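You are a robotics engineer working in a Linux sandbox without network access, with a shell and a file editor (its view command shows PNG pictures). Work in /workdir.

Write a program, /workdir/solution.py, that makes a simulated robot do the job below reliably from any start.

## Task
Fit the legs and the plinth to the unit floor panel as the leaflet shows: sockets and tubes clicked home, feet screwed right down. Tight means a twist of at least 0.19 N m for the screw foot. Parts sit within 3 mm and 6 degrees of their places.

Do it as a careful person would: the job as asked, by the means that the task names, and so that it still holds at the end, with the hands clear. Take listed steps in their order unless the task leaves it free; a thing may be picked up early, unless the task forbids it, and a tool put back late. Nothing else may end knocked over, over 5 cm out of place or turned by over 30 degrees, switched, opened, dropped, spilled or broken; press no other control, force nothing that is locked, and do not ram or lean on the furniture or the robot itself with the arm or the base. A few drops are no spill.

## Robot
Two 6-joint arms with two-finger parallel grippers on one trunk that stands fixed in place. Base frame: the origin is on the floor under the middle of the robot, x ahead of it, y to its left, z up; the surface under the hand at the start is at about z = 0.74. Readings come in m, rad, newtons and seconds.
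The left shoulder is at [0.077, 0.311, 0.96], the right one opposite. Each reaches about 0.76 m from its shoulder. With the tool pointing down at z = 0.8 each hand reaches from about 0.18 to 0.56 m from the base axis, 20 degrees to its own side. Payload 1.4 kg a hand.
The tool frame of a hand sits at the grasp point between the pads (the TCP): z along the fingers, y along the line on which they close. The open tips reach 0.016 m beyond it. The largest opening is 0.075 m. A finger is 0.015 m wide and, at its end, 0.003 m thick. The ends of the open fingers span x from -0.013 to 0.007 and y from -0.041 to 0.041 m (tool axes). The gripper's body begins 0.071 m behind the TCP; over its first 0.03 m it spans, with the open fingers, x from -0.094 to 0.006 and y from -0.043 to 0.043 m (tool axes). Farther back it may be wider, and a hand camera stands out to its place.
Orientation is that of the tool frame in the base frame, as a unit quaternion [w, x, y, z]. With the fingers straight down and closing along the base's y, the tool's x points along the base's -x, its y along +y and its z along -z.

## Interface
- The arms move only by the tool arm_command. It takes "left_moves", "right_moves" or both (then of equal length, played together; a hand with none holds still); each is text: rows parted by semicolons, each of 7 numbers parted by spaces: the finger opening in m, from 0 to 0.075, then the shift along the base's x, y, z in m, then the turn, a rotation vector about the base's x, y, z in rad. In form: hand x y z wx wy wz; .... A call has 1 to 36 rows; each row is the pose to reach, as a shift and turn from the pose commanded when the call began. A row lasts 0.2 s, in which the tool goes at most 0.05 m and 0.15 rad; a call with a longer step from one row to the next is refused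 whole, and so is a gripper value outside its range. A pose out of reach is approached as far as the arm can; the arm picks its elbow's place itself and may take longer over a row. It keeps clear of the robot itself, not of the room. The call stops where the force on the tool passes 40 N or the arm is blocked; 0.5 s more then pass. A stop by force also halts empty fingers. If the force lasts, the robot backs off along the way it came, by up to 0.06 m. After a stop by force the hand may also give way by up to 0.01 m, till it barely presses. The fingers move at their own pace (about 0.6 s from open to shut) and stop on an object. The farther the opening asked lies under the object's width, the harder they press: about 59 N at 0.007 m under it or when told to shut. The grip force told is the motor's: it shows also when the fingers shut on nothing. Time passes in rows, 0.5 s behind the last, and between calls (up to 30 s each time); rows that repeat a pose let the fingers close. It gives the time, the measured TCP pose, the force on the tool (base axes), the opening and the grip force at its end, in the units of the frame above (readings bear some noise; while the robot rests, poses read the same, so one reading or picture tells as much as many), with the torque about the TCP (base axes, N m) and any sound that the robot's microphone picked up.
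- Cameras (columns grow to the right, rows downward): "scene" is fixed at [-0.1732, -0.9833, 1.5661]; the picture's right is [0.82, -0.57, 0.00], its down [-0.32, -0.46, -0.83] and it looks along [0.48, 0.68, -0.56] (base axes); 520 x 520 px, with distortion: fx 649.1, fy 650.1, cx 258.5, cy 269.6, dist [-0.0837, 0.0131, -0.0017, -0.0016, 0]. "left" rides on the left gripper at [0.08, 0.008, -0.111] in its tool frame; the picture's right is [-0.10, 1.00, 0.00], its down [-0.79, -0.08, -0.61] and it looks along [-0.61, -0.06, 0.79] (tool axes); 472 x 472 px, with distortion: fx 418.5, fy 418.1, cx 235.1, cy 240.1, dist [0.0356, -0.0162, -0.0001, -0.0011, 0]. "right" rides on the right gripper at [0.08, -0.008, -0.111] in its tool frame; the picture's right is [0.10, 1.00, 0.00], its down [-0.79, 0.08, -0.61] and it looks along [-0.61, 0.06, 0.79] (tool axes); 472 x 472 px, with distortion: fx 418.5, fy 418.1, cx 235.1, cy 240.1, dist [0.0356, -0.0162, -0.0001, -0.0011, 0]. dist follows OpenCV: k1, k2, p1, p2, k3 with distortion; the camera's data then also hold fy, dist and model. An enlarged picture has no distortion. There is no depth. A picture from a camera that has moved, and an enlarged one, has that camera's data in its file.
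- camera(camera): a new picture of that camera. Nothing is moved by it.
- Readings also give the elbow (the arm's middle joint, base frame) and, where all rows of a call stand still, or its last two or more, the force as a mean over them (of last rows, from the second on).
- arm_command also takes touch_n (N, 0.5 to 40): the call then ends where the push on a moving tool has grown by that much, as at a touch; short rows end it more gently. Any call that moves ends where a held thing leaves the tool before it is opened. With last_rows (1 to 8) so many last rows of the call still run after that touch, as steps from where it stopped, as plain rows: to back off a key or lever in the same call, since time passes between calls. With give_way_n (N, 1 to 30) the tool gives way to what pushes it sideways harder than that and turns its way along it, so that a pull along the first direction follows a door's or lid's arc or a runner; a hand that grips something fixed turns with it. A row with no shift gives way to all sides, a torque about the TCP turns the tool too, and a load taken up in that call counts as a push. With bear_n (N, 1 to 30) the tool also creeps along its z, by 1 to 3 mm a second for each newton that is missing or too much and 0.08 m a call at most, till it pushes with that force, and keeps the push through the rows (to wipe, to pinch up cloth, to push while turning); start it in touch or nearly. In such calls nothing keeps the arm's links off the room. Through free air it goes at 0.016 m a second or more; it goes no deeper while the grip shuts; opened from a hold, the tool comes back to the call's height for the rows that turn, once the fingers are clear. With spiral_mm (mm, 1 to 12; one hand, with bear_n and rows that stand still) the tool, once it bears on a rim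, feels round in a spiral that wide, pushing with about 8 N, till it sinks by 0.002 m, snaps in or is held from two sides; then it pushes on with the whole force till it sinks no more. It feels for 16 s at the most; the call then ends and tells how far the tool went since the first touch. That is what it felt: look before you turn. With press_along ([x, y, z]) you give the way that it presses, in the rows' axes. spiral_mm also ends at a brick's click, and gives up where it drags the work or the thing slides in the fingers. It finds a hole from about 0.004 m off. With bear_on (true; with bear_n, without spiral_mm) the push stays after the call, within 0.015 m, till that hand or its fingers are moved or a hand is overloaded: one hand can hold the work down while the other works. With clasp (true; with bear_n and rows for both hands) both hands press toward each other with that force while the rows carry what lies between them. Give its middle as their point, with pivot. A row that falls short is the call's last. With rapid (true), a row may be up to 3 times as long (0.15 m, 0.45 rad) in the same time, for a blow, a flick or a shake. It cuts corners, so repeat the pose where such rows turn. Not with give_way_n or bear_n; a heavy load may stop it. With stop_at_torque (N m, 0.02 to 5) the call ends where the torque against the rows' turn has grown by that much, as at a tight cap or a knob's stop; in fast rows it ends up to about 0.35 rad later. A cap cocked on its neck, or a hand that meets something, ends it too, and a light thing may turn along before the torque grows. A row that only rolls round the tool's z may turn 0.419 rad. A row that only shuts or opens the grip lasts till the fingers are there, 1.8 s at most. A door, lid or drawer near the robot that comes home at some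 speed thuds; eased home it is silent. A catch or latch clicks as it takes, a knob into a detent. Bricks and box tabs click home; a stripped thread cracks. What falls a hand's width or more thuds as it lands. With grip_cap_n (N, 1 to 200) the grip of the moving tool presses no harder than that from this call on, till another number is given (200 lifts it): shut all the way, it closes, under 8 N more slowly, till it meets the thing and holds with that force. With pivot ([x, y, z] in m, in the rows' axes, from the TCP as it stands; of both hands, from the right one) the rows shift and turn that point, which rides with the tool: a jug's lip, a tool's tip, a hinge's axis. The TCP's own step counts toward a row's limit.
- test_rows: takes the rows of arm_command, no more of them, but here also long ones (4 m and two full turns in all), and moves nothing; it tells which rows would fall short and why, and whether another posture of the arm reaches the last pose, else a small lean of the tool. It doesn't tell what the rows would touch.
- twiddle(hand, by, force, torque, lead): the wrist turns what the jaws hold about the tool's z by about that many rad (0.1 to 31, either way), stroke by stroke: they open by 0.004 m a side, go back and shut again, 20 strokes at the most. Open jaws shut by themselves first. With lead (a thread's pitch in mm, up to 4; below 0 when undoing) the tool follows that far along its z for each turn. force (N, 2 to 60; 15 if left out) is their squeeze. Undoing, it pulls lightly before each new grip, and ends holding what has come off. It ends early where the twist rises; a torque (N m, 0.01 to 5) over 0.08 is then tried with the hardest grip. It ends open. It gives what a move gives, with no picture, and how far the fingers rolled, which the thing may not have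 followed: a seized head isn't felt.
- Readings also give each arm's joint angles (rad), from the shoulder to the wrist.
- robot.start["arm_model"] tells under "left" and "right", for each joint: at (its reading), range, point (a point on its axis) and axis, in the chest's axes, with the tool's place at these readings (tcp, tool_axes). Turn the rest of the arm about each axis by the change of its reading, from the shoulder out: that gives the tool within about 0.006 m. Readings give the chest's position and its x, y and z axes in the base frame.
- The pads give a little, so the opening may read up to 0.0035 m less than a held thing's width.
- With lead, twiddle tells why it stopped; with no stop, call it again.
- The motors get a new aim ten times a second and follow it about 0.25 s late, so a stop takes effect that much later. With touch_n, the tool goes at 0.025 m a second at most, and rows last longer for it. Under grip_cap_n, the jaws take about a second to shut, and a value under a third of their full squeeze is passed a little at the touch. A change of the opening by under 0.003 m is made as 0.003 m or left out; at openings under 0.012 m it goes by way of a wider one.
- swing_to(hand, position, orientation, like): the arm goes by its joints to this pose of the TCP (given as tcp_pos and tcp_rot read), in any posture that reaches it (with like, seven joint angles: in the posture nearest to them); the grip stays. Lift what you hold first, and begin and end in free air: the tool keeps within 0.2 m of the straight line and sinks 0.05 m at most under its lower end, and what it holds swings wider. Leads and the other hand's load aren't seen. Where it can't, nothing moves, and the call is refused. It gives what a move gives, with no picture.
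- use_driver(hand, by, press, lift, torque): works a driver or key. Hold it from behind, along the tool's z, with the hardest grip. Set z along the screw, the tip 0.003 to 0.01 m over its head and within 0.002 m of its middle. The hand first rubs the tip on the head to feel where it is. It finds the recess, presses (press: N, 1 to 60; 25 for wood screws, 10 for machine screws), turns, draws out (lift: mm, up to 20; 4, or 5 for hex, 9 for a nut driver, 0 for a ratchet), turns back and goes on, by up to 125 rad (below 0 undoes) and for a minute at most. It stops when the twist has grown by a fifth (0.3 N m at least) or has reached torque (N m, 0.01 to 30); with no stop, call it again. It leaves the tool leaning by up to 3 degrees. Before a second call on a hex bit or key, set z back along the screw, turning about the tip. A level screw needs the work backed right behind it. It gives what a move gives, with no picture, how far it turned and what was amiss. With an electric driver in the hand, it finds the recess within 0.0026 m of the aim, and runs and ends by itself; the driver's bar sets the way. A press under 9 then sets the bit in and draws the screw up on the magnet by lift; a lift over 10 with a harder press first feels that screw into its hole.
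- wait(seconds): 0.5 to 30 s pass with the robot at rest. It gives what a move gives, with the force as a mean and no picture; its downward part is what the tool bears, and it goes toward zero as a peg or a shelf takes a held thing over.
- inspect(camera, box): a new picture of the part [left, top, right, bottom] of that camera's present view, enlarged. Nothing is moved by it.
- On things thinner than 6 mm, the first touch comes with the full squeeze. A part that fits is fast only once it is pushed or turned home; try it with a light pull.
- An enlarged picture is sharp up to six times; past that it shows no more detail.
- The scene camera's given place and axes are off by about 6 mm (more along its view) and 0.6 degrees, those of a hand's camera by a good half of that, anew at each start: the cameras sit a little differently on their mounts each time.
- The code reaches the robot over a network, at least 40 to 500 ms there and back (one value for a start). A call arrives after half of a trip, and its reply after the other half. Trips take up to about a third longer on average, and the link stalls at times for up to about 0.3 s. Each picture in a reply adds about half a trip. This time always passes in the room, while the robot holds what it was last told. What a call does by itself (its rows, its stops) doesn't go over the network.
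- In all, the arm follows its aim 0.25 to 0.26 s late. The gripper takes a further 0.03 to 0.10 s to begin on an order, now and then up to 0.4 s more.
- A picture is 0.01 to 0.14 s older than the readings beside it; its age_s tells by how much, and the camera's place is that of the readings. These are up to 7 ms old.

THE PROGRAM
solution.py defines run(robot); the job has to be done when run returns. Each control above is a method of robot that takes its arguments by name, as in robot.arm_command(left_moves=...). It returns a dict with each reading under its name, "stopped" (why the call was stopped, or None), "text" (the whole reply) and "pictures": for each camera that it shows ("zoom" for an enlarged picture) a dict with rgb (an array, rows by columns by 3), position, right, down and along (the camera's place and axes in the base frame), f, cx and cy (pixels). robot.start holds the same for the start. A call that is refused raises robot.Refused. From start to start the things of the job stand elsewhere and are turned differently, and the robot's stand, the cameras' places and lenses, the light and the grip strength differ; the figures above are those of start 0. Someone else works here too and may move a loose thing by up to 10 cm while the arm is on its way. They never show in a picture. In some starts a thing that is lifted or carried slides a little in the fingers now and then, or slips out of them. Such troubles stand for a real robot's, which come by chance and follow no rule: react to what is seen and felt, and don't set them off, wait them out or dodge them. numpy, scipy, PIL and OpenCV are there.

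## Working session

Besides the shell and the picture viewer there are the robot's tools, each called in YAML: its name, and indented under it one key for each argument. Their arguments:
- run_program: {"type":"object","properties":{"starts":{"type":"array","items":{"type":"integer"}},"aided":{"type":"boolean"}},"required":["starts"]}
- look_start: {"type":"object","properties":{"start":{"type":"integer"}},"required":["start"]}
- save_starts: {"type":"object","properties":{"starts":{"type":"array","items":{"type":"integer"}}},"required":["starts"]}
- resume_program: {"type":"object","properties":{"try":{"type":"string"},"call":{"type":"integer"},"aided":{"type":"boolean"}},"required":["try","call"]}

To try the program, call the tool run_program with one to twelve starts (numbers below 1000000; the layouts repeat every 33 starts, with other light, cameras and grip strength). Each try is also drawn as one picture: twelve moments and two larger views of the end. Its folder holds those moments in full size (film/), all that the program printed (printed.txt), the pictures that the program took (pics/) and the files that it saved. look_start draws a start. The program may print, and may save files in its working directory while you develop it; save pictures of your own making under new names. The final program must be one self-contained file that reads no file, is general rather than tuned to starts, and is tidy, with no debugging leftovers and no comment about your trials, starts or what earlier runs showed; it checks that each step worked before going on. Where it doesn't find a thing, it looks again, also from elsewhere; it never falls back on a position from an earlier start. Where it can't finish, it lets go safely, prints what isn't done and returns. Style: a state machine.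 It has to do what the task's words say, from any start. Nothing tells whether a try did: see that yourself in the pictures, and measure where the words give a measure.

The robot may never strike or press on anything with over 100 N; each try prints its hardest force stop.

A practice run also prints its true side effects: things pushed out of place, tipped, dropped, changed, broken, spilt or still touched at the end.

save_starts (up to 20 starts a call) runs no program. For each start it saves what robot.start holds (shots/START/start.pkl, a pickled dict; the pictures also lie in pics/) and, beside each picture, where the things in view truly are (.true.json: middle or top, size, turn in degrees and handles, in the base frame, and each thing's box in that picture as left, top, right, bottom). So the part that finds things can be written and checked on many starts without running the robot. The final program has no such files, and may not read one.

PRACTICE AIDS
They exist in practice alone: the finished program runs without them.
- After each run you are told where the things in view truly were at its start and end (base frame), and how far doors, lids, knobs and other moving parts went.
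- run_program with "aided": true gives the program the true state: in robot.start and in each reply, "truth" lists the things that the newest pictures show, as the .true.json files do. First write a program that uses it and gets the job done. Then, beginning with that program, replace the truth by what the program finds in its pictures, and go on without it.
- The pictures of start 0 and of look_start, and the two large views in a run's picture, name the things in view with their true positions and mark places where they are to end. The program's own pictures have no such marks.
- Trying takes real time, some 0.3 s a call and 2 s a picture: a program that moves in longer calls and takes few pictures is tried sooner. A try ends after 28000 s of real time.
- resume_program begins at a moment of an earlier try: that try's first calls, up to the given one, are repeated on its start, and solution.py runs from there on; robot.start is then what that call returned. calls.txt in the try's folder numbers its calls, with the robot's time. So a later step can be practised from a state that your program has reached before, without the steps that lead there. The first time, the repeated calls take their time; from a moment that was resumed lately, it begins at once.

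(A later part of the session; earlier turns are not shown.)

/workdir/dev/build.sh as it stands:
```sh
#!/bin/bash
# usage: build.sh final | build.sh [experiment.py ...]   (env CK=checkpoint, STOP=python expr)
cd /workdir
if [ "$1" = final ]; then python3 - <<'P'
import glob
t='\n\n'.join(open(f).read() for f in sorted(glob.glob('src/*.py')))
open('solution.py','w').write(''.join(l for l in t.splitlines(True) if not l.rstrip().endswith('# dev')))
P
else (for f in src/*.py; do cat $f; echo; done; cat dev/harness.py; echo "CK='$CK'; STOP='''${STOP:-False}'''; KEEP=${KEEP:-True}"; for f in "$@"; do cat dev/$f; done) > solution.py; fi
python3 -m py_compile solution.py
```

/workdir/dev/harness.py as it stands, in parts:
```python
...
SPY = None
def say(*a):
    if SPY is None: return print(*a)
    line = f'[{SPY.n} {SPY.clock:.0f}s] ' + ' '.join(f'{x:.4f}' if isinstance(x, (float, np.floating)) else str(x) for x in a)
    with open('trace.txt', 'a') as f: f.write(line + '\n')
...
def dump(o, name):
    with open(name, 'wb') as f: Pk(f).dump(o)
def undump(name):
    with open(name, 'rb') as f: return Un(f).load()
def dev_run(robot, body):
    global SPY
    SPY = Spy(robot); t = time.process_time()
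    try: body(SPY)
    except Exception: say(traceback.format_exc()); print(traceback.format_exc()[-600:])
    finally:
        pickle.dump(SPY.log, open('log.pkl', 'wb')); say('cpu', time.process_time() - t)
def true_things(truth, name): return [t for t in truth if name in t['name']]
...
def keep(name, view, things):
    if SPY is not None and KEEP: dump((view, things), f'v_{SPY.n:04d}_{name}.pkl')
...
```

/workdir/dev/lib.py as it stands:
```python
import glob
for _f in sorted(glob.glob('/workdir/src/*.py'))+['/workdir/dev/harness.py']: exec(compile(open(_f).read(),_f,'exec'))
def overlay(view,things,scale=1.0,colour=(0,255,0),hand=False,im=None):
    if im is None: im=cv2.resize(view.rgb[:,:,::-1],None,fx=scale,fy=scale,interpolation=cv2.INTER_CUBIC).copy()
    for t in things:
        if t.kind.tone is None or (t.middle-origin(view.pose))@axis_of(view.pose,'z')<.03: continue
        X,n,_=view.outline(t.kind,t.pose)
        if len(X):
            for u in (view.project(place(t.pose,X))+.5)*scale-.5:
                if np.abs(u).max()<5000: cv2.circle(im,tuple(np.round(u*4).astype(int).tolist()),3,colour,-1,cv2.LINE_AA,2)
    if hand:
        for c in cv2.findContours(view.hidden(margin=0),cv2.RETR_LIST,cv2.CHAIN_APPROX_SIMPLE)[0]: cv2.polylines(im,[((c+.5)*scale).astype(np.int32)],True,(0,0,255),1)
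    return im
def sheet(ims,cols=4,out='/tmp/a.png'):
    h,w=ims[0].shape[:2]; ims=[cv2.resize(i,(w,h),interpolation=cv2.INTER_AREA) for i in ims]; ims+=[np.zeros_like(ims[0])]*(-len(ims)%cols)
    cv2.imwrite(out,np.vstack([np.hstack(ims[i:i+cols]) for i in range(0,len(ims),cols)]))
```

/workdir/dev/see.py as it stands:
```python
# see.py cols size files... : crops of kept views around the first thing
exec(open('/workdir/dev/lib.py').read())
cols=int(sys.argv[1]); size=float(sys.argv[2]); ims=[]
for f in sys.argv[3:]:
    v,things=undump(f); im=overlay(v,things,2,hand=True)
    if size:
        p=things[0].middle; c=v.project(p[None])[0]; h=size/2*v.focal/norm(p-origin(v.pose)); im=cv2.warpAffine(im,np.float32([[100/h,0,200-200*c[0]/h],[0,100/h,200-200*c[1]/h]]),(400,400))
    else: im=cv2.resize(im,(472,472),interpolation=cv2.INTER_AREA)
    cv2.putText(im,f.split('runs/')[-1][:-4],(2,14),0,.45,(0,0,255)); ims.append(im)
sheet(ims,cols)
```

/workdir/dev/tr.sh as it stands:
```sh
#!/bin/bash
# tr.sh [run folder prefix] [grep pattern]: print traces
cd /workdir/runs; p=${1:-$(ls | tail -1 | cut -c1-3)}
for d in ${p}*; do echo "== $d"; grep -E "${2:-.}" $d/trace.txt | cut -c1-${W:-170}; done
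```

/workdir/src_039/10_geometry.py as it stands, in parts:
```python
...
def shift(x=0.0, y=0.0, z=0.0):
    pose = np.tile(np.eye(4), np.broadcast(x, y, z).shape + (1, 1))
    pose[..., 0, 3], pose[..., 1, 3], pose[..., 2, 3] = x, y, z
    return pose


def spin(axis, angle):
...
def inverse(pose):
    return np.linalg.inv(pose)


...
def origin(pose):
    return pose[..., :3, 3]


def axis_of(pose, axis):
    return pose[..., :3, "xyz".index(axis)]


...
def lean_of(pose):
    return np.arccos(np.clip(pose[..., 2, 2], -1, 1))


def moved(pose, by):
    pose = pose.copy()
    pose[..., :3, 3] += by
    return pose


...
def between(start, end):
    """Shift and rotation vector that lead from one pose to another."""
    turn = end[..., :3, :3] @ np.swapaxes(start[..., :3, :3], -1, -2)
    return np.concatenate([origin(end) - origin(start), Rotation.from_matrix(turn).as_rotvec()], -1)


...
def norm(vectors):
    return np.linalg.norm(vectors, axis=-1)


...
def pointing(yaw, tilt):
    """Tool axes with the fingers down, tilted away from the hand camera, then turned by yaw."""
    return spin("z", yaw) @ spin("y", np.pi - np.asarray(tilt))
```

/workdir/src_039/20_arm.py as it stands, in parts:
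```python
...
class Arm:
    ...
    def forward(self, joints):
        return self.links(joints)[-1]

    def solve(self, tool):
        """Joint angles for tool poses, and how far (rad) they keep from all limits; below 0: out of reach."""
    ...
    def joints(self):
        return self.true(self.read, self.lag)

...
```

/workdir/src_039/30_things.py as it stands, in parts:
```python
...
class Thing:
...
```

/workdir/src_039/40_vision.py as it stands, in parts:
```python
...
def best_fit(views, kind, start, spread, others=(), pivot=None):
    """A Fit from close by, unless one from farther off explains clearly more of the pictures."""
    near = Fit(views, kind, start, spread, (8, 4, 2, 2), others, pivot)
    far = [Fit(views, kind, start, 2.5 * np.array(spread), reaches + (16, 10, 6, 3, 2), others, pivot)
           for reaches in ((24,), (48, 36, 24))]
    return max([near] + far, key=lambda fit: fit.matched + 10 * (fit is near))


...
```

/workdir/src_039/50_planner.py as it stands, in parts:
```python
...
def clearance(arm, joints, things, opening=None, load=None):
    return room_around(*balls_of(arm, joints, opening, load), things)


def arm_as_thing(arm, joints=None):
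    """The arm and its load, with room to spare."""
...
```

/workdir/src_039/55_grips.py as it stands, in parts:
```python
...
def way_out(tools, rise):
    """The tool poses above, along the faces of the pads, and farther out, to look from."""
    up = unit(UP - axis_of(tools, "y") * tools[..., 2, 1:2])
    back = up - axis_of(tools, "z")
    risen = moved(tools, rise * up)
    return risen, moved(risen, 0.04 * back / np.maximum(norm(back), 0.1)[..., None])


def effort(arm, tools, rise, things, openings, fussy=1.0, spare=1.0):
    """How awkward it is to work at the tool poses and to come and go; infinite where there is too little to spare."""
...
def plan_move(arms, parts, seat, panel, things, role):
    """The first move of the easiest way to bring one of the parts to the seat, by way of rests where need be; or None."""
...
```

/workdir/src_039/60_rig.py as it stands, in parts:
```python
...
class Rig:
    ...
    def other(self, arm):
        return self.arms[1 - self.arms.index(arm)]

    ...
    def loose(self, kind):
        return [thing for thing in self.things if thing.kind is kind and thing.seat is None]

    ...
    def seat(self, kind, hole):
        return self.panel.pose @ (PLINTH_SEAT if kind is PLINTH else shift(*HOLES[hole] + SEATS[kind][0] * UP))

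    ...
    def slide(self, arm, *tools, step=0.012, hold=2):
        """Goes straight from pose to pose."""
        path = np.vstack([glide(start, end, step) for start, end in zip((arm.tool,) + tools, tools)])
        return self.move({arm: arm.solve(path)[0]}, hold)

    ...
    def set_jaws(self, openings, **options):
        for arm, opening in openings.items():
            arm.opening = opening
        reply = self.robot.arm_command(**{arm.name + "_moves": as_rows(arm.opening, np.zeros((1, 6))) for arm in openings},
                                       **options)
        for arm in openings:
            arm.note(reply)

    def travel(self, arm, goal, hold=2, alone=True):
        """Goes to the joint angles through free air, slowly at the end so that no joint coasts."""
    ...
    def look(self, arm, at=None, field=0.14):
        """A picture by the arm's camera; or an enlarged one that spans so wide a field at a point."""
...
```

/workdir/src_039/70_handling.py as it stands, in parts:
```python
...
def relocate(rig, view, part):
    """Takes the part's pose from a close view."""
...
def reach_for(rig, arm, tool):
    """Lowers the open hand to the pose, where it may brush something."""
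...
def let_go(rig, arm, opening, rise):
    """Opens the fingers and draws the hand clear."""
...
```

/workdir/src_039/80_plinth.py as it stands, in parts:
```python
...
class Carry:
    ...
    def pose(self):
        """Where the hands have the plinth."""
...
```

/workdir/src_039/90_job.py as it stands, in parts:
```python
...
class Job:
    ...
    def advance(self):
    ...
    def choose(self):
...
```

```bash
cd /workdir && cat > dev/x40.py <<'E'
def body(robot):
    job = Job(robot); rig = job.rig
    while job.state != 'choose': job.advance()
    dump((job, robot.n), f'ck_{robot.n:04d}_choose.pkl')
    foot = max(rig.loose(FOOT), key=lambda f: min(norm(f.middle - a.base) for a in rig.arms))
    move = plan_move(rig.arms, [foot], rig.seat(FOOT, 3), rig.panel.pose, rig.things, 'source')
    arm, part = move.arm, foot
    say('MOVE', arm.name, foot.middle, lean_of(part.pose @ move.grip @ spin('x', np.pi)) / DEG)
    arm.opening = move.opening
    rig.travel(arm, arm.solve(way_out(part.pose @ move.grip, LIFT)[1])[0])
    relocate(rig, rig.look(arm), part)
    tool = part.pose @ move.grip
    reach_for(rig, arm, tool)
    for opening in (None, 0.028, 0.022, 0.017, 0.012, 0.0):
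        if opening is not None: rig.set_jaws({arm: opening})
        v = rig.look(arm); keep('pinch', v, [Thing(FOOT, part.pose)])
        fit = best_fit([v], FOOT, part.pose, [0.004] * 3 + [0.1] * 3, [])
        say('jaws', opening, arm.width, (between(part.pose, fit.pose) * 1e3).round(1), 'along', (inverse(arm.tool) @ fit.pose @ shift(z=0.0332))[:3, 3].round(4), fit.matched, [(t['centre'], t['yaw'], t['tilt']) for t in true_things(SPY.truth, 'foot') if norm(np.array(t['centre']) - part.middle) < 0.05])
def run(robot): dev_run(robot, body)
E
dev/build.sh x40.py
```

```text
(no output)
```

run_program:
  starts: [56,41,62]
  aided: true

```text
start 56: the program ran to its end; ended at 230 s after 142 calls; force stops 0; side effects: leg foot0 is still touched; picture: runs/040_start56/film.png
truly, at the start (base frame, m): unit floor panel middle [0.468, -0.149, 0.749], turned -87.0 degrees; plinth clip middle [0.458, 0.324, 0.748], turned -90.0 degrees; short navy plinth middle [0.65, -0.144, 0.805], turned -88.0 degrees; leg socket middle [0.495, 0.181, 0.768], turned -87.0 degrees; leg tube middle [0.369, 0.049, 0.756], turned -4.0 degrees; screw foot middle [0.702, 0.076, 0.76], turned -90.0 degrees; leg socket middle [0.481, -0.371, 0.768], turned -90.0 degrees; leg tube middle [0.324, -0.377, 0.756], turned -128.0 degrees; screw foot middle [0.632, -0.369, 0.76], turned -84.0 degrees; leg socket middle [0.499, 0.093, 0.768], turned -87.0 degrees; leg tube middle [0.389, 0.155, 0.756], turned -152.0 degrees; screw foot middle [0.56, 0.319, 0.76], turned 144.0 degrees; leg socket middle [0.547, -0.562, 0.758], turned 49.0 degrees; leg tube middle [0.387, -0.452, 0.756], turned -88.0 degrees; screw foot middle [0.731, -0.305, 0.76], turned 79.0 degrees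; leg parts holder middle [0.525, -0.415, 0.751], turned -90.0 degrees
truly, at the end (base frame, m): unit floor panel middle [0.468, -0.149, 0.749], turned -87.0 degrees; plinth clip middle [0.458, 0.324, 0.748], turned -90.0 degrees; plinth clip middle [0.444, -0.638, 0.748], turned -34.0 degrees; short navy plinth middle [0.65, -0.144, 0.805], turned -88.0 degrees; leg socket middle [0.495, 0.181, 0.768], turned -87.0 degrees; leg tube middle [0.369, 0.049, 0.756], turned -4.0 degrees; screw foot middle [0.702, 0.077, 0.76], turned -91.0 degrees; leg socket middle [0.481, -0.371, 0.768], turned -90.0 degrees; leg tube middle [0.324, -0.377, 0.756], turned -128.0 degrees; screw foot middle [0.632, -0.369, 0.76], turned -84.0 degrees; leg socket middle [0.499, 0.093, 0.768], turned -87.0 degrees; leg tube middle [0.389, 0.155, 0.756], turned -152.0 degrees; screw foot middle [0.56, 0.319, 0.76], turned 144.0 degrees; leg socket middle [0.547, -0.562, 0.758], turned 49.0 degrees; leg tube middle [0.387, -0.452, 0.756], turned -88.0 degrees; screw foot middle [0.731, -0.305, 0.76], turned 79.0 degrees

start 41: the program ran to its end; ended at 249 s after 133 calls; force stops 0; side effects: none; picture: runs/040_start41/film.png
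truly, at the start (base frame, m): unit floor panel middle [0.505, -0.099, 0.749], turned -89.0 degrees; plinth clip middle [0.694, 0.245, 0.748], turned -26.0 degrees; plinth clip middle [0.379, -0.534, 0.748], turned 26.0 degrees; short navy plinth middle [0.663, -0.1, 0.805], turned -90.0 degrees; leg socket middle [0.493, 0.216, 0.768], turned -89.0 degrees; leg tube middle [0.335, 0.124, 0.756], turned -33.0 degrees; screw foot middle [0.737, 0.105, 0.76], turned -58.0 degrees; leg socket middle [0.5, -0.321, 0.768], turned -94.0 degrees; leg tube middle [0.344, -0.186, 0.756], turned -98.0 degrees; screw foot middle [0.504, -0.548, 0.76], turned 28.0 degrees; leg socket middle [0.495, 0.128, 0.768], turned -89.0 degrees; leg tube middle [0.38, 0.225, 0.756], turned 139.0 degrees; leg socket middle [0.483, -0.473, 0.759], turned 95.0 degrees; leg tube middle [0.393, -0.446, 0.756], turned 1.0 degrees; screw foot middle [0.35, -0.368, 0.76], turned -3.0 degrees; leg parts holder middle [0.538, 0.174, 0.751], turned -89.0 degrees
truly, at the end (base frame, m): unit floor panel middle [0.505, -0.099, 0.749], turned -89.0 degrees; plinth clip middle [0.694, 0.245, 0.748], turned -26.0 degrees; plinth clip middle [0.379, -0.534, 0.748], turned 26.0 degrees; short navy plinth middle [0.663, -0.1, 0.805], turned -90.0 degrees; leg socket middle [0.493, 0.216, 0.768], turned -89.0 degrees; leg tube middle [0.335, 0.124, 0.756], turned -33.0 degrees; screw foot middle [0.79, 0.066, 0.76], turned -62.0 degrees; leg socket middle [0.5, -0.321, 0.768], turned -94.0 degrees; leg tube middle [0.344, -0.186, 0.756], turned -98.0 degrees; screw foot middle [0.504, -0.548, 0.76], turned 28.0 degrees; leg socket middle [0.495, 0.128, 0.768], turned -89.0 degrees; leg tube middle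 [0.38, 0.225, 0.756], turned 139.0 degrees; screw foot middle [0.583, 0.353, 0.76], turned -72.0 degrees; leg socket middle [0.483, -0.473, 0.759], turned 95.0 degrees; leg tube middle [0.393, -0.446, 0.756], turned 1.0 degrees; screw foot middle [0.35, -0.368, 0.76], turned -3.0 degrees

start 62: the program ran to its end; ended at 270 s after 135 calls; force stops 0; side effects: none; picture: runs/040_start62/film.png
truly, at the start (base frame, m): unit floor panel middle [0.49, -0.05, 0.749], turned -97.0 degrees; plinth clip middle [0.496, 0.391, 0.748], turned 140.0 degrees; plinth clip middle [0.396, -0.443, 0.748], turned 73.0 degrees; short navy plinth middle [0.681, -0.009, 0.805], turned -96.0 degrees; leg socket middle [0.481, 0.259, 0.768], turned -90.0 degrees; leg tube middle [0.337, 0.204, 0.756], turned 87.0 degrees; screw foot middle [0.745, 0.297, 0.76], turned 88.0 degrees; leg socket middle [0.481, -0.271, 0.768], turned -90.0 degrees; leg tube middle [0.346, -0.284, 0.756], turned 85.0 degrees; screw foot middle [0.568, -0.437, 0.76], turned -110.0 degrees; leg socket middle [0.481, 0.171, 0.768], turned -90.0 degrees; leg tube middle [0.388, 0.183, 0.79], turned -92.0 degrees; screw foot middle [0.381, 0.329, 0.76], turned -4.0 degrees; leg socket middle [0.481, -0.359, 0.768], turned -90.0 degrees; leg tube middle [0.414, -0.279, 0.756], turned -89.0 degrees; screw foot middle [0.753, -0.215, 0.76], turned 155.0 degrees
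truly, at the end (base frame, m): unit floor panel middle [0.49, -0.05, 0.749], turned -97.0 degrees; plinth clip middle [0.396, -0.443, 0.748], turned 73.0 degrees; short navy plinth middle [0.681, -0.009, 0.805], turned -96.0 degrees; leg socket middle [0.481, 0.259, 0.768], turned -90.0 degrees; leg tube middle [0.337, 0.204, 0.756], turned 87.0 degrees; screw foot middle [0.745, 0.297, 0.76], turned 88.0 degrees; leg socket middle [0.481, -0.271, 0.768], turned -90.0 degrees; leg tube middle [0.346, -0.284, 0.756], turned 85.0 degrees; leg socket middle [0.481, 0.171, 0.768], turned -90.0 degrees; leg tube middle [0.388, 0.183, 0.79], turned -92.0 degrees; leg socket middle [0.481, -0.359, 0.768], turned -90.0 degrees; leg tube middle [0.414, -0.279, 0.756], turned -89.0 degrees; screw foot middle [0.763, -0.209, 0.76], turned 148.0 degrees; leg parts holder middle [0.525, -0.315, 0.751], turned -90.0 degrees; plinth holder middle [0.694, -0.011, 0.754], turned -96.0 degrees; plinth leaflet middle [0.904, -0.024, 0.873], turned -91.0 degrees
```

```bash
cd /workdir && W=200 dev/tr.sh 040 'MOVE|reloc|reach|jaws'; python3 dev/see.py 4 0.1 $(for r in 56 41 62; do ls runs/040_start$r/v_*pinch.pkl | sed -n '1p;3p;5p;6p'; done)
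```

```text
== 040_start41
[116 203s] MOVE left [0.7351 0.0993 0.7551] 66.0241
[118 238s]   relocate foot [ -4.   1.   2.  -4. -18.  -0.] 85 0.9600
[122 243s]   reach [ 0.2  0.6 -0.7  2.6  2.   3.4]
[123 243s] jaws None 0.0357 [-1.2 -0.5  0.3  3.1  3.1  2.3] along [-0.0012 -0.0085  0.0322] 94 [([0.737, 0.105, 0.76], -58.0, 0)]
[125 244s] jaws 0.0280 0.0276 [-1.  -0.6  0.2  7.2  1.5 -8.6] along [-0.002  -0.0082  0.0328] 83 [([0.737, 0.105, 0.76], -58.0, 0)]
[127 245s] jaws 0.0220 0.0217 [-1.  -0.5  0.2  8.3  1.3 -3.6] along [-0.002  -0.0077  0.0328] 73 [([0.737, 0.105, 0.76], -58.0, 0)]
[129 246s] jaws 0.0170 0.0170 [-1.2 -0.4  0.6 31.1 22.7  7.4] along [-0.0018 -0.0084  0.0333] 68 [([0.737, 0.105, 0.76], -59.0, 2)]
[131 248s] jaws 0.0120 0.0124 [  0.1  -2.1   2.4  13.8 -14.8   2.4] along [-0.0027 -0.0099  0.0328] 13 []
[133 249s] jaws 0.0000 0.0000 [ 0.  -1.9  2.6 30.  -9.8  7.1] along [-0.0024 -0.0102  0.0331] 12 []
== 040_start56
[116 189s] MOVE left [0.6971 0.0727 0.7587] 45.3300
[118 207s]   relocate foot [-7.  3. -3. -2. -4.  0.] 94 0.9700
[124 215s]   reach [ 2.4 -0.9  5.6 -3.1 -6.7  0.7]
[131 225s]   reach [-2.7 -0.4  0.7  0.4  9.7 -2.7]
[132 225s] jaws None 0.0749 [ 0.4 -1.2 -1.9  3.4 -3.7  3.9] along [-0.0043  0.0001  0.0111] 107 [([0.702, 0.076, 0.76], -90.0, 0)]
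[134 226s] jaws 0.0280 0.0535 [  1.7  -0.8  -1.9   2.9  -4.1 -11.9] along [-0.0051  0.0012  0.0119] 71 [([0.702, 0.077, 0.76], -91.0, 0)]
[136 227s] jaws 0.0220 0.0535 [  1.8  -0.9  -2.    1.9  -5.4 -10.5] along [-0.0051  0.0012  0.012 ] 71 [([0.702, 0.077, 0.76], -91.0, 0)]
[138 228s] jaws 0.0170 0.0535 [  1.8  -0.8  -2.    2.3  -4.7 -17.1] along [-0.0051  0.0012  0.0119] 73 [([0.702, 0.077, 0.76], -91.0, 0)]
[140 229s] jaws 0.0120 0.0535 [  1.7  -0.8  -1.9   2.5  -4.1 -11.3] along [-0.0051  0.0012  0.0119] 73 [([0.702, 0.077, 0.76], -91.0, 0)]
[142 230s] jaws 0.0000 0.0535 [  1.7  -0.8  -1.9   2.9  -4.3 -12.8] along [-0.0051  0.0012  0.0119] 73 [([0.702, 0.077, 0.76], -91.0, 0)]
== 040_start62
[116 216s] MOVE right [ 0.7629 -0.2173  0.7591] 72.1008
[119 254s]   relocate foot [ -2.   0.  -2.  -5. -16.  -0.] 90 0.9900
[124 263s]   reach [ 0.5  1.   1.4 -0.4 -6.6  1.8]
[125 263s] jaws None 0.0350 [  1.9   1.7  -0.4  -3.6 -13.4  45.7] along [-0.0028  0.0041  0.0353] 88 [([0.753, -0.215, 0.76], 155.0, 0)]
[127 264s] jaws 0.0280 0.0281 [ 1.5  1.2 -0.2 -8.9 -4.7 19.5] along [-0.0025  0.0023  0.0349] 90 [([0.753, -0.215, 0.76], 155.0, 0)]
[129 266s] jaws 0.0220 0.0221 [  1.    0.7   0.3 -38.7  37.6  25.7] along [-0.0026  0.0031  0.0358] 74 [([0.753, -0.214, 0.76], 155.0, 2)]
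[131 267s] jaws 0.0170 0.0170 [  0.    1.4  -0.  -34.   85.7   8.2] along [-0.0024  0.003   0.0367] 53 [([0.754, -0.214, 0.761], 155.0, 6)]
[133 268s] jaws 0.0120 0.0120 [ 12.6   7.3  -0.6  12.6 -26.2 -96.9] along [-0.003   0.0052  0.0463] 66 [([0.763, -0.209, 0.76], 148.0, 0)]
[135 270s] jaws 0.0000 0.0000 [ 12.6   7.2  -0.7   5.5 -18.6 -93.7] along [-0.0031  0.0052  0.0467] 71 [([0.763, -0.209, 0.76], 148.0, 0)]
```

View /tmp/a.png

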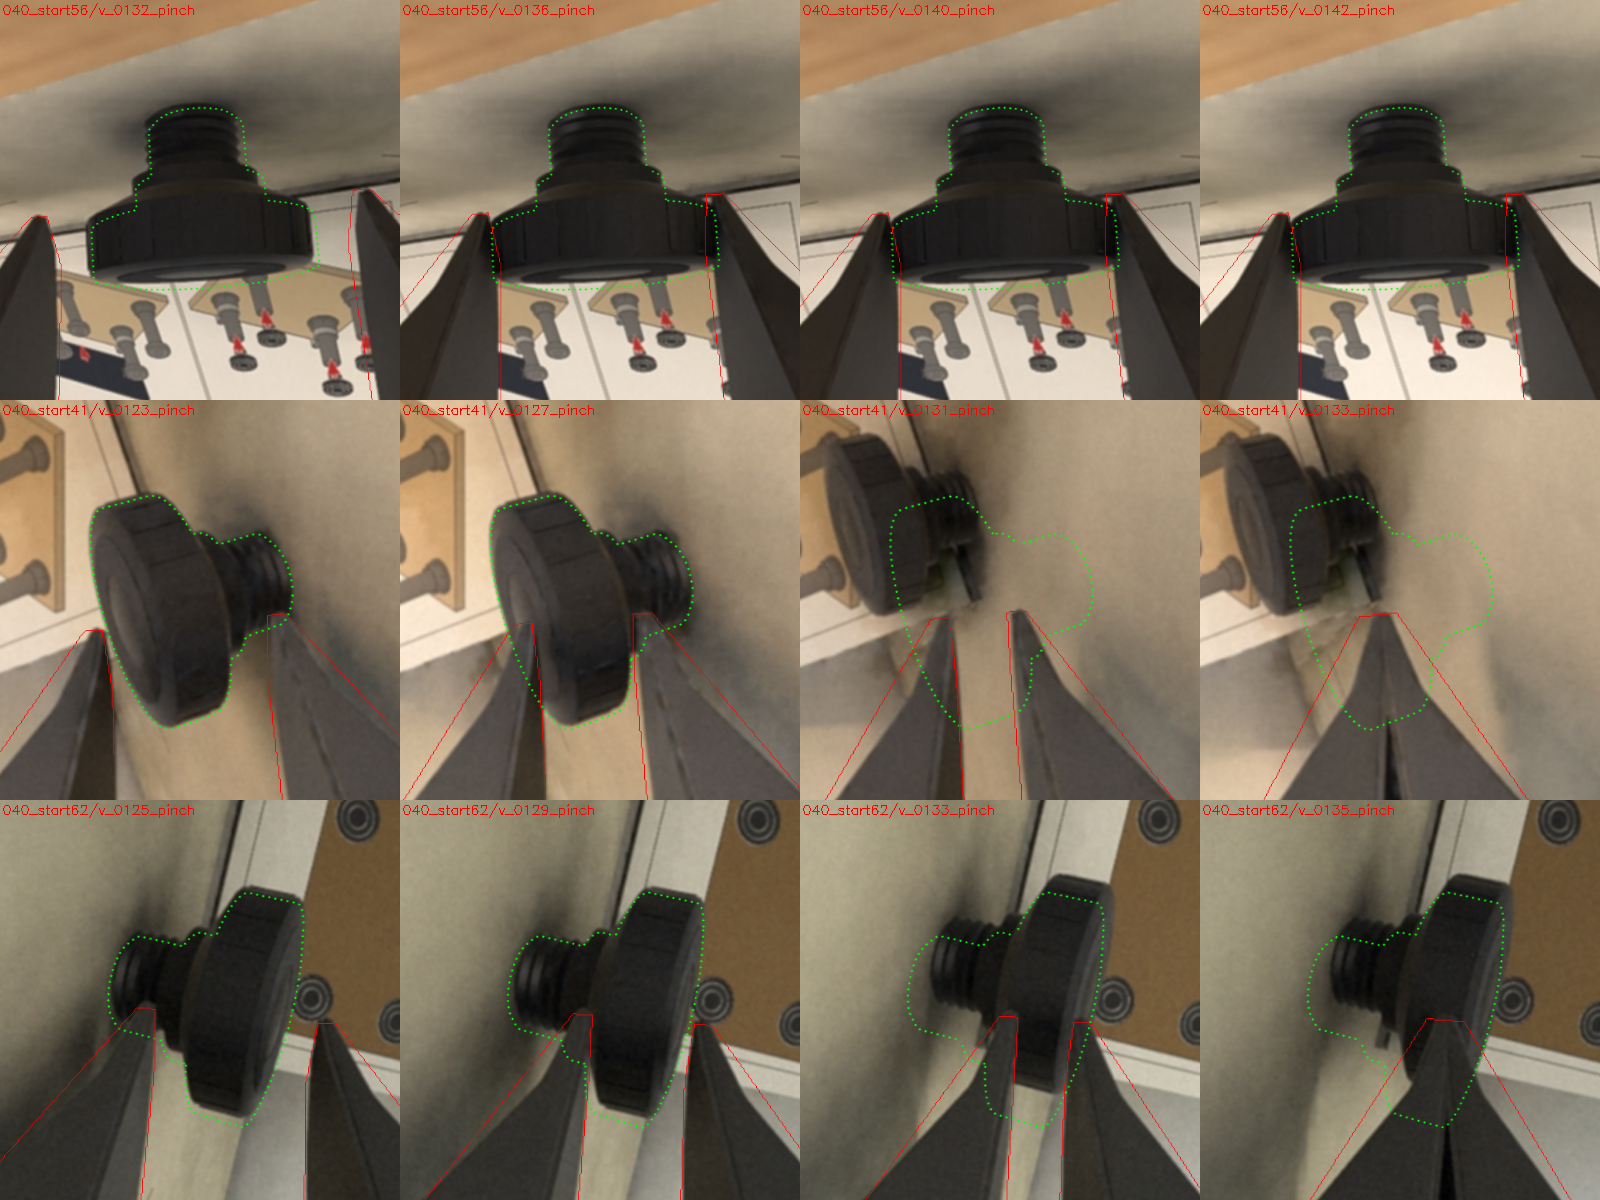

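```bash
cd /workdir && cat > dev/x41.py <<'E'
def rim(r, tilt):
    rolls = np.array([-90, 90]) * DEG
    return (YAWS[:, None] @ shift(-r, 0, 0.0332) @ pointing(0, tilt * DEG) @ spin("z", rolls) @ shift(0.003, 0, -0.016)).reshape(-1, 4, 4)
def body(robot):
    mine = os.path.basename(os.getcwd()).split('_')[1]
    job, robot.n0 = undump('/workdir/runs/' + [c for c in CK.split() if mine + '/' in c][0]); rig = job.rig
    for foot in sorted(rig.loose(FOOT), key=lambda f: -min(norm(f.middle - a.base) for a in rig.arms)):
        if lean_of(foot.pose) > 0.1: continue
        for r, tilt, cap in TRIALS:
            best = (np.inf,)
            for arm in rig.arms:
                G = rim(r, tilt); c = effort(arm, foot.pose @ G, LIFT, rig.things, 0.0355)
                if c.min() < best[0]: best = (c.min(), arm, G[np.argmin(c)])
            if best[0] == np.inf: continue
            _, arm, grip = best; part = foot
            say('TRIAL', arm.name, foot.middle, r, tilt, cap)
            try:
                arm.opening = 0.0355
                rig.travel(arm, arm.solve(way_out(part.pose @ grip, LIFT)[1])[0])
                relocate(rig, rig.look(arm), part)
                tool = part.pose @ grip
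                reach_for(rig, arm, tool)
                def state(tag):
                    v = rig.look(arm); keep('pinch', v, [Thing(FOOT, part.pose)])
                    t = [(t['centre'], t['tilt']) for t in true_things(SPY.truth, 'foot') if norm(np.array(t['centre']) - part.middle) < 0.06]
                    say('   ', tag, arm.width, t); return t
                state('open')
                rig.set_jaws({arm: 0.0}, grip_cap_n=cap); state('capped')
                at = arm.tool
                rig.slide(arm, moved(at, 0.02 * UP), step=0.005); state('risen')
                rig.set_jaws({arm: 0.0}, grip_cap_n=15); state('15')
                rig.set_jaws({arm: 0.0}, grip_cap_n=200); state('full')
                if arm.width > 0.008:
                    rig.set_jaws({arm: 0.0}, grip_cap_n=3)
                    rig.slide(arm, moved(at, -0.002 * UP), step=0.005)
                rig.set_jaws({arm: 0.0355}, grip_cap_n=200)
                let_go(rig, arm, 0.0355, LIFT)
                t = state('left')
                if not t or t[0][1] > 5: break
            except Setback as e:
                say('SETBACK', e); arm.push = None; break
def run(robot): dev_run(robot, body)
TRIALS = [(0.0145, 66, 3), (0.0145, 72, 3), (0.0145, 72, 8), (0.0185, 72, 3), (0.0185, 66, 3)]
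E
ls runs/039_start{52,37,45}/ck_011*; CK='040_start56/ck_0116_choose.pkl 040_start41/ck_0116_choose.pkl 040_start62/ck_0116_choose.pkl' dev/build.sh x41.py
```

```text
runs/039_start37/ck_0116_choose.pkl
runs/039_start45/ck_0116_choose.pkl
runs/039_start52/ck_0116_choose.pkl
```

resume_program:
  try: "040_start62"
  call: 116
  aided: true

```text
start 62: the program ran to its end; ended at 406 s after 144 calls; force stops 0; side effects: none; picture: runs/041_start62/film.png
truly, at the start (base frame, m): unit floor panel middle [0.49, -0.05, 0.749], turned -97.0 degrees; plinth clip middle [0.496, 0.391, 0.748], turned 140.0 degrees; plinth clip middle [0.396, -0.443, 0.748], turned 73.0 degrees; short navy plinth middle [0.681, -0.009, 0.805], turned -96.0 degrees; leg socket middle [0.481, 0.259, 0.768], turned -90.0 degrees; leg tube middle [0.337, 0.204, 0.756], turned 87.0 degrees; screw foot middle [0.745, 0.297, 0.76], turned 88.0 degrees; leg socket middle [0.481, -0.271, 0.768], turned -90.0 degrees; leg tube middle [0.346, -0.284, 0.756], turned 85.0 degrees; screw foot middle [0.568, -0.437, 0.76], turned -110.0 degrees; leg socket middle [0.481, 0.171, 0.768], turned -90.0 degrees; leg tube middle [0.388, 0.183, 0.79], turned -92.0 degrees; screw foot middle [0.381, 0.329, 0.76], turned -4.0 degrees; leg socket middle [0.481, -0.359, 0.768], turned -90.0 degrees; leg tube middle [0.414, -0.279, 0.756], turned -89.0 degrees; screw foot middle [0.753, -0.215, 0.76], turned 155.0 degrees
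truly, at the end (base frame, m): unit floor panel middle [0.49, -0.05, 0.749], turned -97.0 degrees; plinth clip middle [0.496, 0.391, 0.748], turned 140.0 degrees; plinth clip middle [0.396, -0.443, 0.748], turned 73.0 degrees; short navy plinth middle [0.681, -0.009, 0.805], turned -96.0 degrees; leg socket middle [0.481, 0.259, 0.768], turned -90.0 degrees; leg tube middle [0.337, 0.204, 0.756], turned 87.0 degrees; screw foot middle [0.825, 0.284, 0.76], turned 86.0 degrees; leg socket middle [0.481, -0.271, 0.768], turned -90.0 degrees; leg tube middle [0.346, -0.284, 0.756], turned 85.0 degrees; screw foot middle [0.555, -0.464, 0.76], turned 66.0 degrees; leg socket middle [0.481, 0.171, 0.768], turned -90.0 degrees; leg tube middle [0.388, 0.183, 0.79], turned -92.0 degrees; screw foot middle [0.381, 0.302, 0.76], turned -19.0 degrees; leg socket middle [0.481, -0.359, 0.768], turned -90.0 degrees; leg tube middle [0.414, -0.279, 0.756], turned -89.0 degrees; screw foot middle [0.788, -0.196, 0.76], turned 141.0 degrees
```

```bash
cd /workdir && W=120 dev/tr.sh 041 'TRIAL|SETB|\]     |Error|line'
```

```text
== 041_start62
[116 216s] TRIAL right [ 0.7629 -0.2173  0.7591] 0.0145 66 3
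[122 228s]     open 0.0350 [([0.753, -0.215, 0.76], 0)]
[124 231s]     capped 0.0187 [([0.753, -0.215, 0.76], 2)]
[126 234s]     risen 0.0187 [([0.75, -0.215, 0.771], 3)]
[128 235s]     15 0.0182 [([0.75, -0.215, 0.771], 3)]
[130 237s]     full 0.0158 [([0.751, -0.214, 0.769], 4)]
[137 245s]     left 0.0353 [([0.757, -0.212, 0.76], 0)]
[137 245s] TRIAL right [ 0.7601 -0.2151  0.7577] 0.0145 72 3
[142 252s]     open 0.0353 [([0.757, -0.212, 0.76], 0)]
[144 255s]     capped 0.0175 [([0.759, -0.211, 0.761], 5)]
[146 257s]     risen 0.0175 [([0.759, -0.211, 0.775], 4)]
[148 258s]     15 0.0173 [([0.757, -0.211, 0.773], 4)]
[150 260s]     full 0.0161 [([0.758, -0.21, 0.772], 3)]
[157 269s]     left 0.0350 [([0.764, -0.207, 0.76], 0)]
[157 269s] TRIAL right [ 0.7647 -0.2154  0.7571] 0.0145 72 8
[162 275s]     open 0.0350 [([0.764, -0.207, 0.76], 0)]
[164 278s]     capped 0.0178 [([0.766, -0.207, 0.76], 2)]
[166 280s]     risen 0.0178 [([0.765, -0.207, 0.776], 1)]
[168 281s]     15 0.0173 [([0.765, -0.207, 0.776], 2)]
[170 283s]     full 0.0149 [([0.766, -0.205, 0.774], 3)]
[177 292s]     left 0.0358 [([0.771, -0.204, 0.76], 0)]
[177 292s] TRIAL right [ 0.7718 -0.2095  0.7566] 0.0185 72 3
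[182 298s]     open 0.0358 [([0.771, -0.204, 0.76], 0)]
[184 301s]     capped 0.0000 [([0.788, -0.196, 0.76], 58)]
[186 304s]     risen 0.0000 [([0.788, -0.196, 0.76], 58)]
[188 305s]     15 0.0000 [([0.788, -0.196, 0.76], 58)]
[190 306s]     full 0.0000 [([0.788, -0.196, 0.76], 58)]
[195 312s]     left 0.0350 [([0.788, -0.196, 0.76], 58)]
[195 312s] TRIAL left [0.75   0.3063 0.7574] 0.0145 66 3
[203 329s]     open 0.0355 [([0.745, 0.297, 0.76], 0)]
[205 332s]     capped 0.0170 [([0.747, 0.297, 0.761], 3)]
[207 335s]     risen 0.0000 []
[209 336s]     15 0.0000 []
[211 338s]     full 0.0000 []
[216 343s]     left 0.0350 []
[216 343s] TRIAL right [ 0.5761 -0.4405  0.7603] 0.0145 66 3
[223 358s]     open 0.0350 [([0.568, -0.437, 0.76], 0)]
[225 360s]     capped 0.0170 [([0.571, -0.437, 0.761], 7)]
[227 363s]     risen 0.0170 [([0.571, -0.436, 0.779], 7)]
[229 364s]     15 0.0158 [([0.571, -0.434, 0.778], 2)]
[231 366s]     full 0.0000 [([0.581, -0.47, 0.76], 58)]
[236 372s]     left 0.0350 [([0.555, -0.464, 0.76], 59)]
[236 372s] TRIAL left [0.3915 0.3374 0.758 ] 0.0145 66 3
[245 388s]     open 0.0350 [([0.381, 0.329, 0.76], 0)]
[247 391s]     capped 0.0178 [([0.381, 0.329, 0.761], 4)]
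[249 393s]     risen 0.0178 [([0.384, 0.329, 0.781], 4)]
[251 395s]     15 0.0173 [([0.382, 0.327, 0.782], 4)]
[253 396s]     full 0.0142 [([0.383, 0.325, 0.781], 3)]
[260 406s]     left 0.0350 [([0.381, 0.302, 0.76], 58)]
```

```bash
cd /workdir && python3 - <<'E'
s=open('dev/x41.py').read()
s=s.replace("""                rig.set_jaws({arm: 0.0}, grip_cap_n=15); state('15')
                rig.set_jaws({arm: 0.0}, grip_cap_n=200); state('full')
""","""                rig.slide(arm, way_out(arm.tool, 0)[1]); rig.slide(arm, moved(at, 0.02 * UP)); state('back')
""").replace("                    rig.set_jaws({arm: 0.0}, grip_cap_n=3)\n","").replace("moved(at, -0.002 * UP)","moved(at, -0.002 * UP - 0.006 * axis_of(at, 'z') * (1, 1, 0))")
s=s[:s.index('TRIALS = [')]+"TRIALS = [(0.011, 72, 4), (0.011, 78, 4), (0.008, 72, 4), (0.011, 66, 4)]\n"
s=s.replace("state('open')\n","pass\n").replace("; state('risen')","")
open('dev/x41.py','w').write(s)
E
CK='040_start56/ck_0116_choose.pkl 040_start41/ck_0116_choose.pkl 040_start62/ck_0116_choose.pkl' dev/build.sh x41.py
```

```text
(no output)
```

resume_program:
  try: "040_start62"
  call: 116
  aided: true

```text
start 62: the program ran to its end; ended at 428 s after 135 calls; force stops 0; side effects: none; picture: runs/042_start62/film.png
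truly, at the start (base frame, m): unit floor panel middle [0.49, -0.05, 0.749], turned -97.0 degrees; plinth clip middle [0.496, 0.391, 0.748], turned 140.0 degrees; plinth clip middle [0.396, -0.443, 0.748], turned 73.0 degrees; short navy plinth middle [0.681, -0.009, 0.805], turned -96.0 degrees; leg socket middle [0.481, 0.259, 0.768], turned -90.0 degrees; leg tube middle [0.337, 0.204, 0.756], turned 87.0 degrees; screw foot middle [0.745, 0.297, 0.76], turned 88.0 degrees; leg socket middle [0.481, -0.271, 0.768], turned -90.0 degrees; leg tube middle [0.346, -0.284, 0.756], turned 85.0 degrees; screw foot middle [0.568, -0.437, 0.76], turned -110.0 degrees; leg socket middle [0.481, 0.171, 0.768], turned -90.0 degrees; leg tube middle [0.388, 0.183, 0.79], turned -92.0 degrees; screw foot middle [0.381, 0.329, 0.76], turned -4.0 degrees; leg socket middle [0.481, -0.359, 0.768], turned -90.0 degrees; leg tube middle [0.414, -0.279, 0.756], turned -89.0 degrees; screw foot middle [0.753, -0.215, 0.76], turned 155.0 degrees
truly, at the end (base frame, m): unit floor panel middle [0.49, -0.05, 0.749], turned -97.0 degrees; plinth clip middle [0.496, 0.391, 0.748], turned 140.0 degrees; plinth clip middle [0.396, -0.443, 0.748], turned 73.0 degrees; short navy plinth middle [0.681, -0.009, 0.805], turned -96.0 degrees; leg socket middle [0.481, 0.259, 0.768], turned -90.0 degrees; leg tube middle [0.337, 0.204, 0.756], turned 87.0 degrees; screw foot middle [0.74, 0.295, 0.76], turned 88.0 degrees; leg socket middle [0.481, -0.271, 0.768], turned -90.0 degrees; leg tube middle [0.346, -0.284, 0.756], turned 85.0 degrees; screw foot middle [0.568, -0.442, 0.76], turned -108.0 degrees; leg socket middle [0.481, 0.171, 0.768], turned -90.0 degrees; leg tube middle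 [0.388, 0.183, 0.79], turned -92.0 degrees; screw foot middle [0.382, 0.332, 0.76], turned -5.0 degrees; leg socket middle [0.481, -0.359, 0.768], turned -90.0 degrees; leg tube middle [0.414, -0.279, 0.756], turned -89.0 degrees; screw foot middle [0.749, -0.211, 0.76], turned 156.0 degrees
```

resume_program:
  try: "040_start41"
  call: 116
  aided: true

```text
start 41: the program ran to its end; ended at 351 s after 104 calls; force stops 0; side effects: none; picture: runs/043_start41/film.png
truly, at the start (base frame, m): unit floor panel middle [0.505, -0.099, 0.749], turned -89.0 degrees; plinth clip middle [0.694, 0.245, 0.748], turned -26.0 degrees; plinth clip middle [0.379, -0.534, 0.748], turned 26.0 degrees; short navy plinth middle [0.663, -0.1, 0.805], turned -90.0 degrees; leg socket middle [0.493, 0.216, 0.768], turned -89.0 degrees; leg tube middle [0.335, 0.124, 0.756], turned -33.0 degrees; screw foot middle [0.737, 0.105, 0.76], turned -58.0 degrees; leg socket middle [0.5, -0.321, 0.768], turned -94.0 degrees; leg tube middle [0.344, -0.186, 0.756], turned -98.0 degrees; screw foot middle [0.504, -0.548, 0.76], turned 28.0 degrees; leg socket middle [0.495, 0.128, 0.768], turned -89.0 degrees; leg tube middle [0.38, 0.225, 0.756], turned 139.0 degrees; leg socket middle [0.483, -0.473, 0.759], turned 95.0 degrees; leg tube middle [0.393, -0.446, 0.756], turned 1.0 degrees; screw foot middle [0.35, -0.368, 0.76], turned -3.0 degrees; leg parts holder middle [0.538, 0.174, 0.751], turned -89.0 degrees
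truly, at the end (base frame, m): unit floor panel middle [0.505, -0.099, 0.749], turned -89.0 degrees; plinth clip middle [0.691, 0.248, 0.748], turned -27.0 degrees; plinth clip middle [0.379, -0.534, 0.748], turned 26.0 degrees; short navy plinth middle [0.663, -0.1, 0.805], turned -90.0 degrees; leg socket middle [0.493, 0.216, 0.768], turned -89.0 degrees; leg tube middle [0.335, 0.124, 0.756], turned -33.0 degrees; screw foot middle [0.736, 0.105, 0.76], turned -57.0 degrees; leg socket middle [0.5, -0.321, 0.768], turned -94.0 degrees; leg tube middle [0.344, -0.186, 0.756], turned -98.0 degrees; screw foot middle [0.502, -0.547, 0.76], turned 29.0 degrees; leg socket middle [0.495, 0.128, 0.768], turned -89.0 degrees; leg tube middle [0.38, 0.225, 0.756], turned 139.0 degrees; screw foot middle [0.585, 0.356, 0.76], turned -72.0 degrees; leg socket middle [0.483, -0.473, 0.759], turned 95.0 degrees; leg tube middle [0.393, -0.446, 0.756], turned 1.0 degrees; screw foot middle [0.349, -0.368, 0.76], turned -3.0 degrees
```

```bash
cd /workdir && for r in 042 043; do W=120 dev/tr.sh $r 'TRIAL|SETB|\]     |Error|line' | sed -E 's/^\[[0-9]+ [0-9]+s\] +//' | tr '\n' ' ' | sed 's/TRIAL/\n/g'; done
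```

```text
== 042_start62 
 right [ 0.7629 -0.2173  0.7591] 0.0110 72 4 capped 0.0199 [([0.755, -0.213, 0.76], 0)] back 0.0199 [([0.754, -0.213, 0.776], 0)] left 0.0360 [([0.751, -0.213, 0.76], 0)] 
 right [ 0.7606 -0.2164  0.7573] 0.0110 66 4 capped 0.0204 [([0.754, -0.212, 0.761], 8)] back 0.0204 [([0.752, -0.212, 0.78], 8)] left 0.0355 [([0.749, -0.211, 0.76], 0)] 
 left [0.75   0.3063 0.7574] 0.0110 72 4 capped 0.0204 [([0.747, 0.296, 0.761], 3)] back 0.0204 [([0.746, 0.298, 0.776], 4)] left 0.0355 [([0.744, 0.296, 0.76], 0)] 
 left [0.7525 0.3008 0.7552] 0.0110 66 4 capped 0.0206 [([0.745, 0.296, 0.76], 3)] back 0.0206 [([0.743, 0.296, 0.777], 3)] left 0.0355 [([0.74, 0.295, 0.76], 0)] 
 right [ 0.5761 -0.4405  0.7603] 0.0110 72 4 capped 0.0202 [([0.57, -0.437, 0.761], 5)] back 0.0202 [([0.57, -0.437, 0.779], 4)] left 0.0358 [([0.57, -0.438, 0.76], 0)] 
 right [ 0.5737 -0.4405  0.7583] 0.0110 66 4 capped 0.0211 [([0.571, -0.437, 0.761], 4)] back 0.0211 [([0.57, -0.436, 0.78], 4)] left 0.0350 [([0.568, -0.442, 0.76], 0)] 
 left [0.3915 0.3374 0.758 ] 0.0110 72 4 capped 0.0180 [([0.384, 0.325, 0.763], 3)] back 0.0180 [([0.382, 0.325, 0.781], 3)] left 0.0360 [([0.382, 0.328, 0.76], 0)] 
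 left [0.3864 0.3386 0.7554] 0.0110 66 4 capped 0.0209 [([0.383, 0.326, 0.761], 6)] back 0.0209 [([0.382, 0.327, 0.78], 6)] left 0.0358 [([0.382, 0.332, 0.76], 0)] == 043_start41 
 left [0.7351 0.0993 0.7551] 0.0110 66 4 capped 0.0192 [([0.74, 0.102, 0.76], 2)] back 0.0192 [([0.74, 0.104, 0.777], 2)] left 0.0353 [([0.736, 0.105, 0.76], 0)] 
 left [0.5791 0.3511 0.7597] 0.0110 72 4 capped 0.0198 [([0.585, 0.352, 0.761], 5)] back 0.0198 [([0.584, 0.351, 0.779], 6)] left 0.0353 [([0.586, 0.352, 0.76], 0)] 
 left [0.5765 0.3495 0.7594] 0.0110 66 4 capped 0.0201 [([0.587, 0.351, 0.761], 4)] back 0.0201 [([0.588, 0.352, 0.78], 4)] left 0.0350 [([0.585, 0.356, 0.76], 0)] 
 right [ 0.494  -0.5556  0.761 ] 0.0110 72 4 capped 0.0180 [([0.509, -0.547, 0.763], 4)] back 0.0180 [([0.508, -0.546, 0.78], 3)] left 0.0360 [([0.506, -0.547, 0.76], 0)] 
 right [ 0.4911 -0.5541  0.7594] 0.0110 66 4 capped 0.0214 [([0.506, -0.547, 0.76], 1)] back 0.0214 [([0.504, -0.547, 0.778], 1)] left 0.0353 [([0.502, -0.547, 0.76], 0)] 
 left [ 0.3439 -0.3743  0.7608] 0.0110 66 4 capped 0.0205 [([0.352, -0.373, 0.761], 5)] back 0.0205 [([0.351, -0.372, 0.779], 5)] left 0.0353 [([0.349, -0.368, 0.76], 0)] 
```

```bash
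cd /workdir && cat dev/lib.py | head -20; cat dev/ed.py; grep -n "other_holds\|sight_load\|\.hold\b\|grip_cap_n\|GRIPS" src/*.py | cut -c1-170; cat > /tmp/r.py <<'E'
exec(open('/workdir/dev/lib.py').read())
for f in ('039_start56/ck_0337_choose.pkl','039_start41/ck_0328_choose.pkl','039_start52/ck_0312_choose.pkl'):
    job,n=undump('/workdir/runs/'+f); rig=job.rig; job.choose(); m=job.move; arm=m.arm; arm.opening=m.opening
    goal=arm.solve(way_out(m.part.pose@m.grip,LIFT)[1])[0]
    print(arm.joints.round(2),goal.round(2),origin(arm.tool).round(3),origin(arm.forward(goal)).round(3))
    th=rig.things+[arm_as_thing(rig.other(arm))]
    for j in (arm.joints,goal): print([(t.kind.name,round(float(clearance(arm,j,[t]))*1e3)) for t in th if clearance(arm,j,[t])<0.03])
E
python3 /tmp/r.py
```

```text
import glob
for _f in sorted(glob.glob('/workdir/src/*.py'))+['/workdir/dev/harness.py']: exec(compile(open(_f).read(),_f,'exec'))
def overlay(view,things,scale=1.0,colour=(0,255,0),hand=False,im=None):
    if im is None: im=cv2.resize(view.rgb[:,:,::-1],None,fx=scale,fy=scale,interpolation=cv2.INTER_CUBIC).copy()
    for t in things:
        if t.kind.tone is None or (t.middle-origin(view.pose))@axis_of(view.pose,'z')<.03: continue
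        X,n,_=view.outline(t.kind,t.pose)
        if len(X):
            for u in (view.project(place(t.pose,X))+.5)*scale-.5:
                if np.abs(u).max()<5000: cv2.circle(im,tuple(np.round(u*4).astype(int).tolist()),3,colour,-1,cv2.LINE_AA,2)
    if hand:
        for c in cv2.findContours(view.hidden(margin=0),cv2.RETR_LIST,cv2.CHAIN_APPROX_SIMPLE)[0]: cv2.polylines(im,[((c+.5)*scale).astype(np.int32)],True,(0,0,255),1)
    return im
def sheet(ims,cols=4,out='/tmp/a.png'):
    h,w=ims[0].shape[:2]; ims=[cv2.resize(i,(w,h),interpolation=cv2.INTER_AREA) for i in ims]; ims+=[np.zeros_like(ims[0])]*(-len(ims)%cols)
    cv2.imwrite(out,np.vstack([np.hstack(ims[i:i+cols]) for i in range(0,len(ims),cols)]))
def sub(f,a,b):
    f='/workdir/src/'+f if '/' not in f else f
    s=open(f).read(); assert s.count(a)==1,(f,s.count(a),a); open(f,'w').write(s.replace(a,b))
def cut(f,a,b,new):
    f='/workdir/src/'+f if '/' not in f else f
    s=open(f).read(); i=s.index(a); j=s.index(b,i) if b else len(s); open(f,'w').write(s[:i]+new+s[j:])
src/55_grips.py:46:GRIPS = {kind: grips_on(kind) for kind in SEATS}
src/55_grips.py:86:        coming, settled, widths, drawbacks = GRIPS[part.kind]
src/55_grips.py:103:        coming, settled, widths, _ = GRIPS[part.kind]
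src/55_grips.py:104:        self.grip, self.hold = coming[turn, style], settled[turn, style]
src/70_handling.py:18:def sight_load(rig, arm, *other_holds):
src/70_handling.py:23:               for hold in (load.pose,) + other_holds), key=lambda fit: fit.matched)
src/70_handling.py:68:    arm.load, arm.held_width, part.pose = part, arm.width, aside @ inverse(move.hold)
src/70_handling.py:73:    sight_load(rig, arm, *[aside @ inverse(move.grip)] * (not np.allclose(move.grip, move.hold)))
src/70_handling.py:114:    sight_load(rig, arm)
src/72_fitting.py:127:            own = sight_load(rig, arm)
src/75_screwing.py:9:    grips = GRIPS[FOOT][0]
src/80_plinth.py:231:        rig.set_jaws({arm: width * (skew_of(grips[0]) > ASKEW) for arm, (_, grips, width) in self.holds.items()}, grip_cap_n=squeeze)
src/80_plinth.py:258:        self.rig.set_jaws({arm: min(max(arm.width, 0.016) + 0.016, OPEN) for arm in self.grips}, grip_cap_n=200)
MOVE tube 2 left [0.32 0.31 0.79] 0 tilt 10 final 0.3
[ 0.46  0.75  0.21  1.16 -0.47 -0.64] [ 0.03  0.06  0.69  0.65 -0.    0.03] [0.328 0.322 0.827] [0.314 0.307 0.857]
[('tube', 11)]
[('tube', 12)]
MOVE tube 2 left [0.38 0.35 0.79] 0 tilt 10 final 0.3
[ 0.57  0.79  0.08  1.13 -0.56 -0.87] [ 0.17  0.27  0.43  0.69  0.   -0.01] [0.38  0.366 0.831] [0.371 0.352 0.857]
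[('tube', 11)]
[('tube', 12)]
MOVE tube 2 left [0.45 0.37 0.79] 0 tilt 10 final 0.4
[ 0.18  0.21  0.99 -0.5  -0.01  0.01] [ 0.17  0.55  0.04  0.82  0.   -0.  ] [0.43  0.364 0.824] [0.447 0.368 0.857]
[('tube', 11)]
[('tube', 12)]
```

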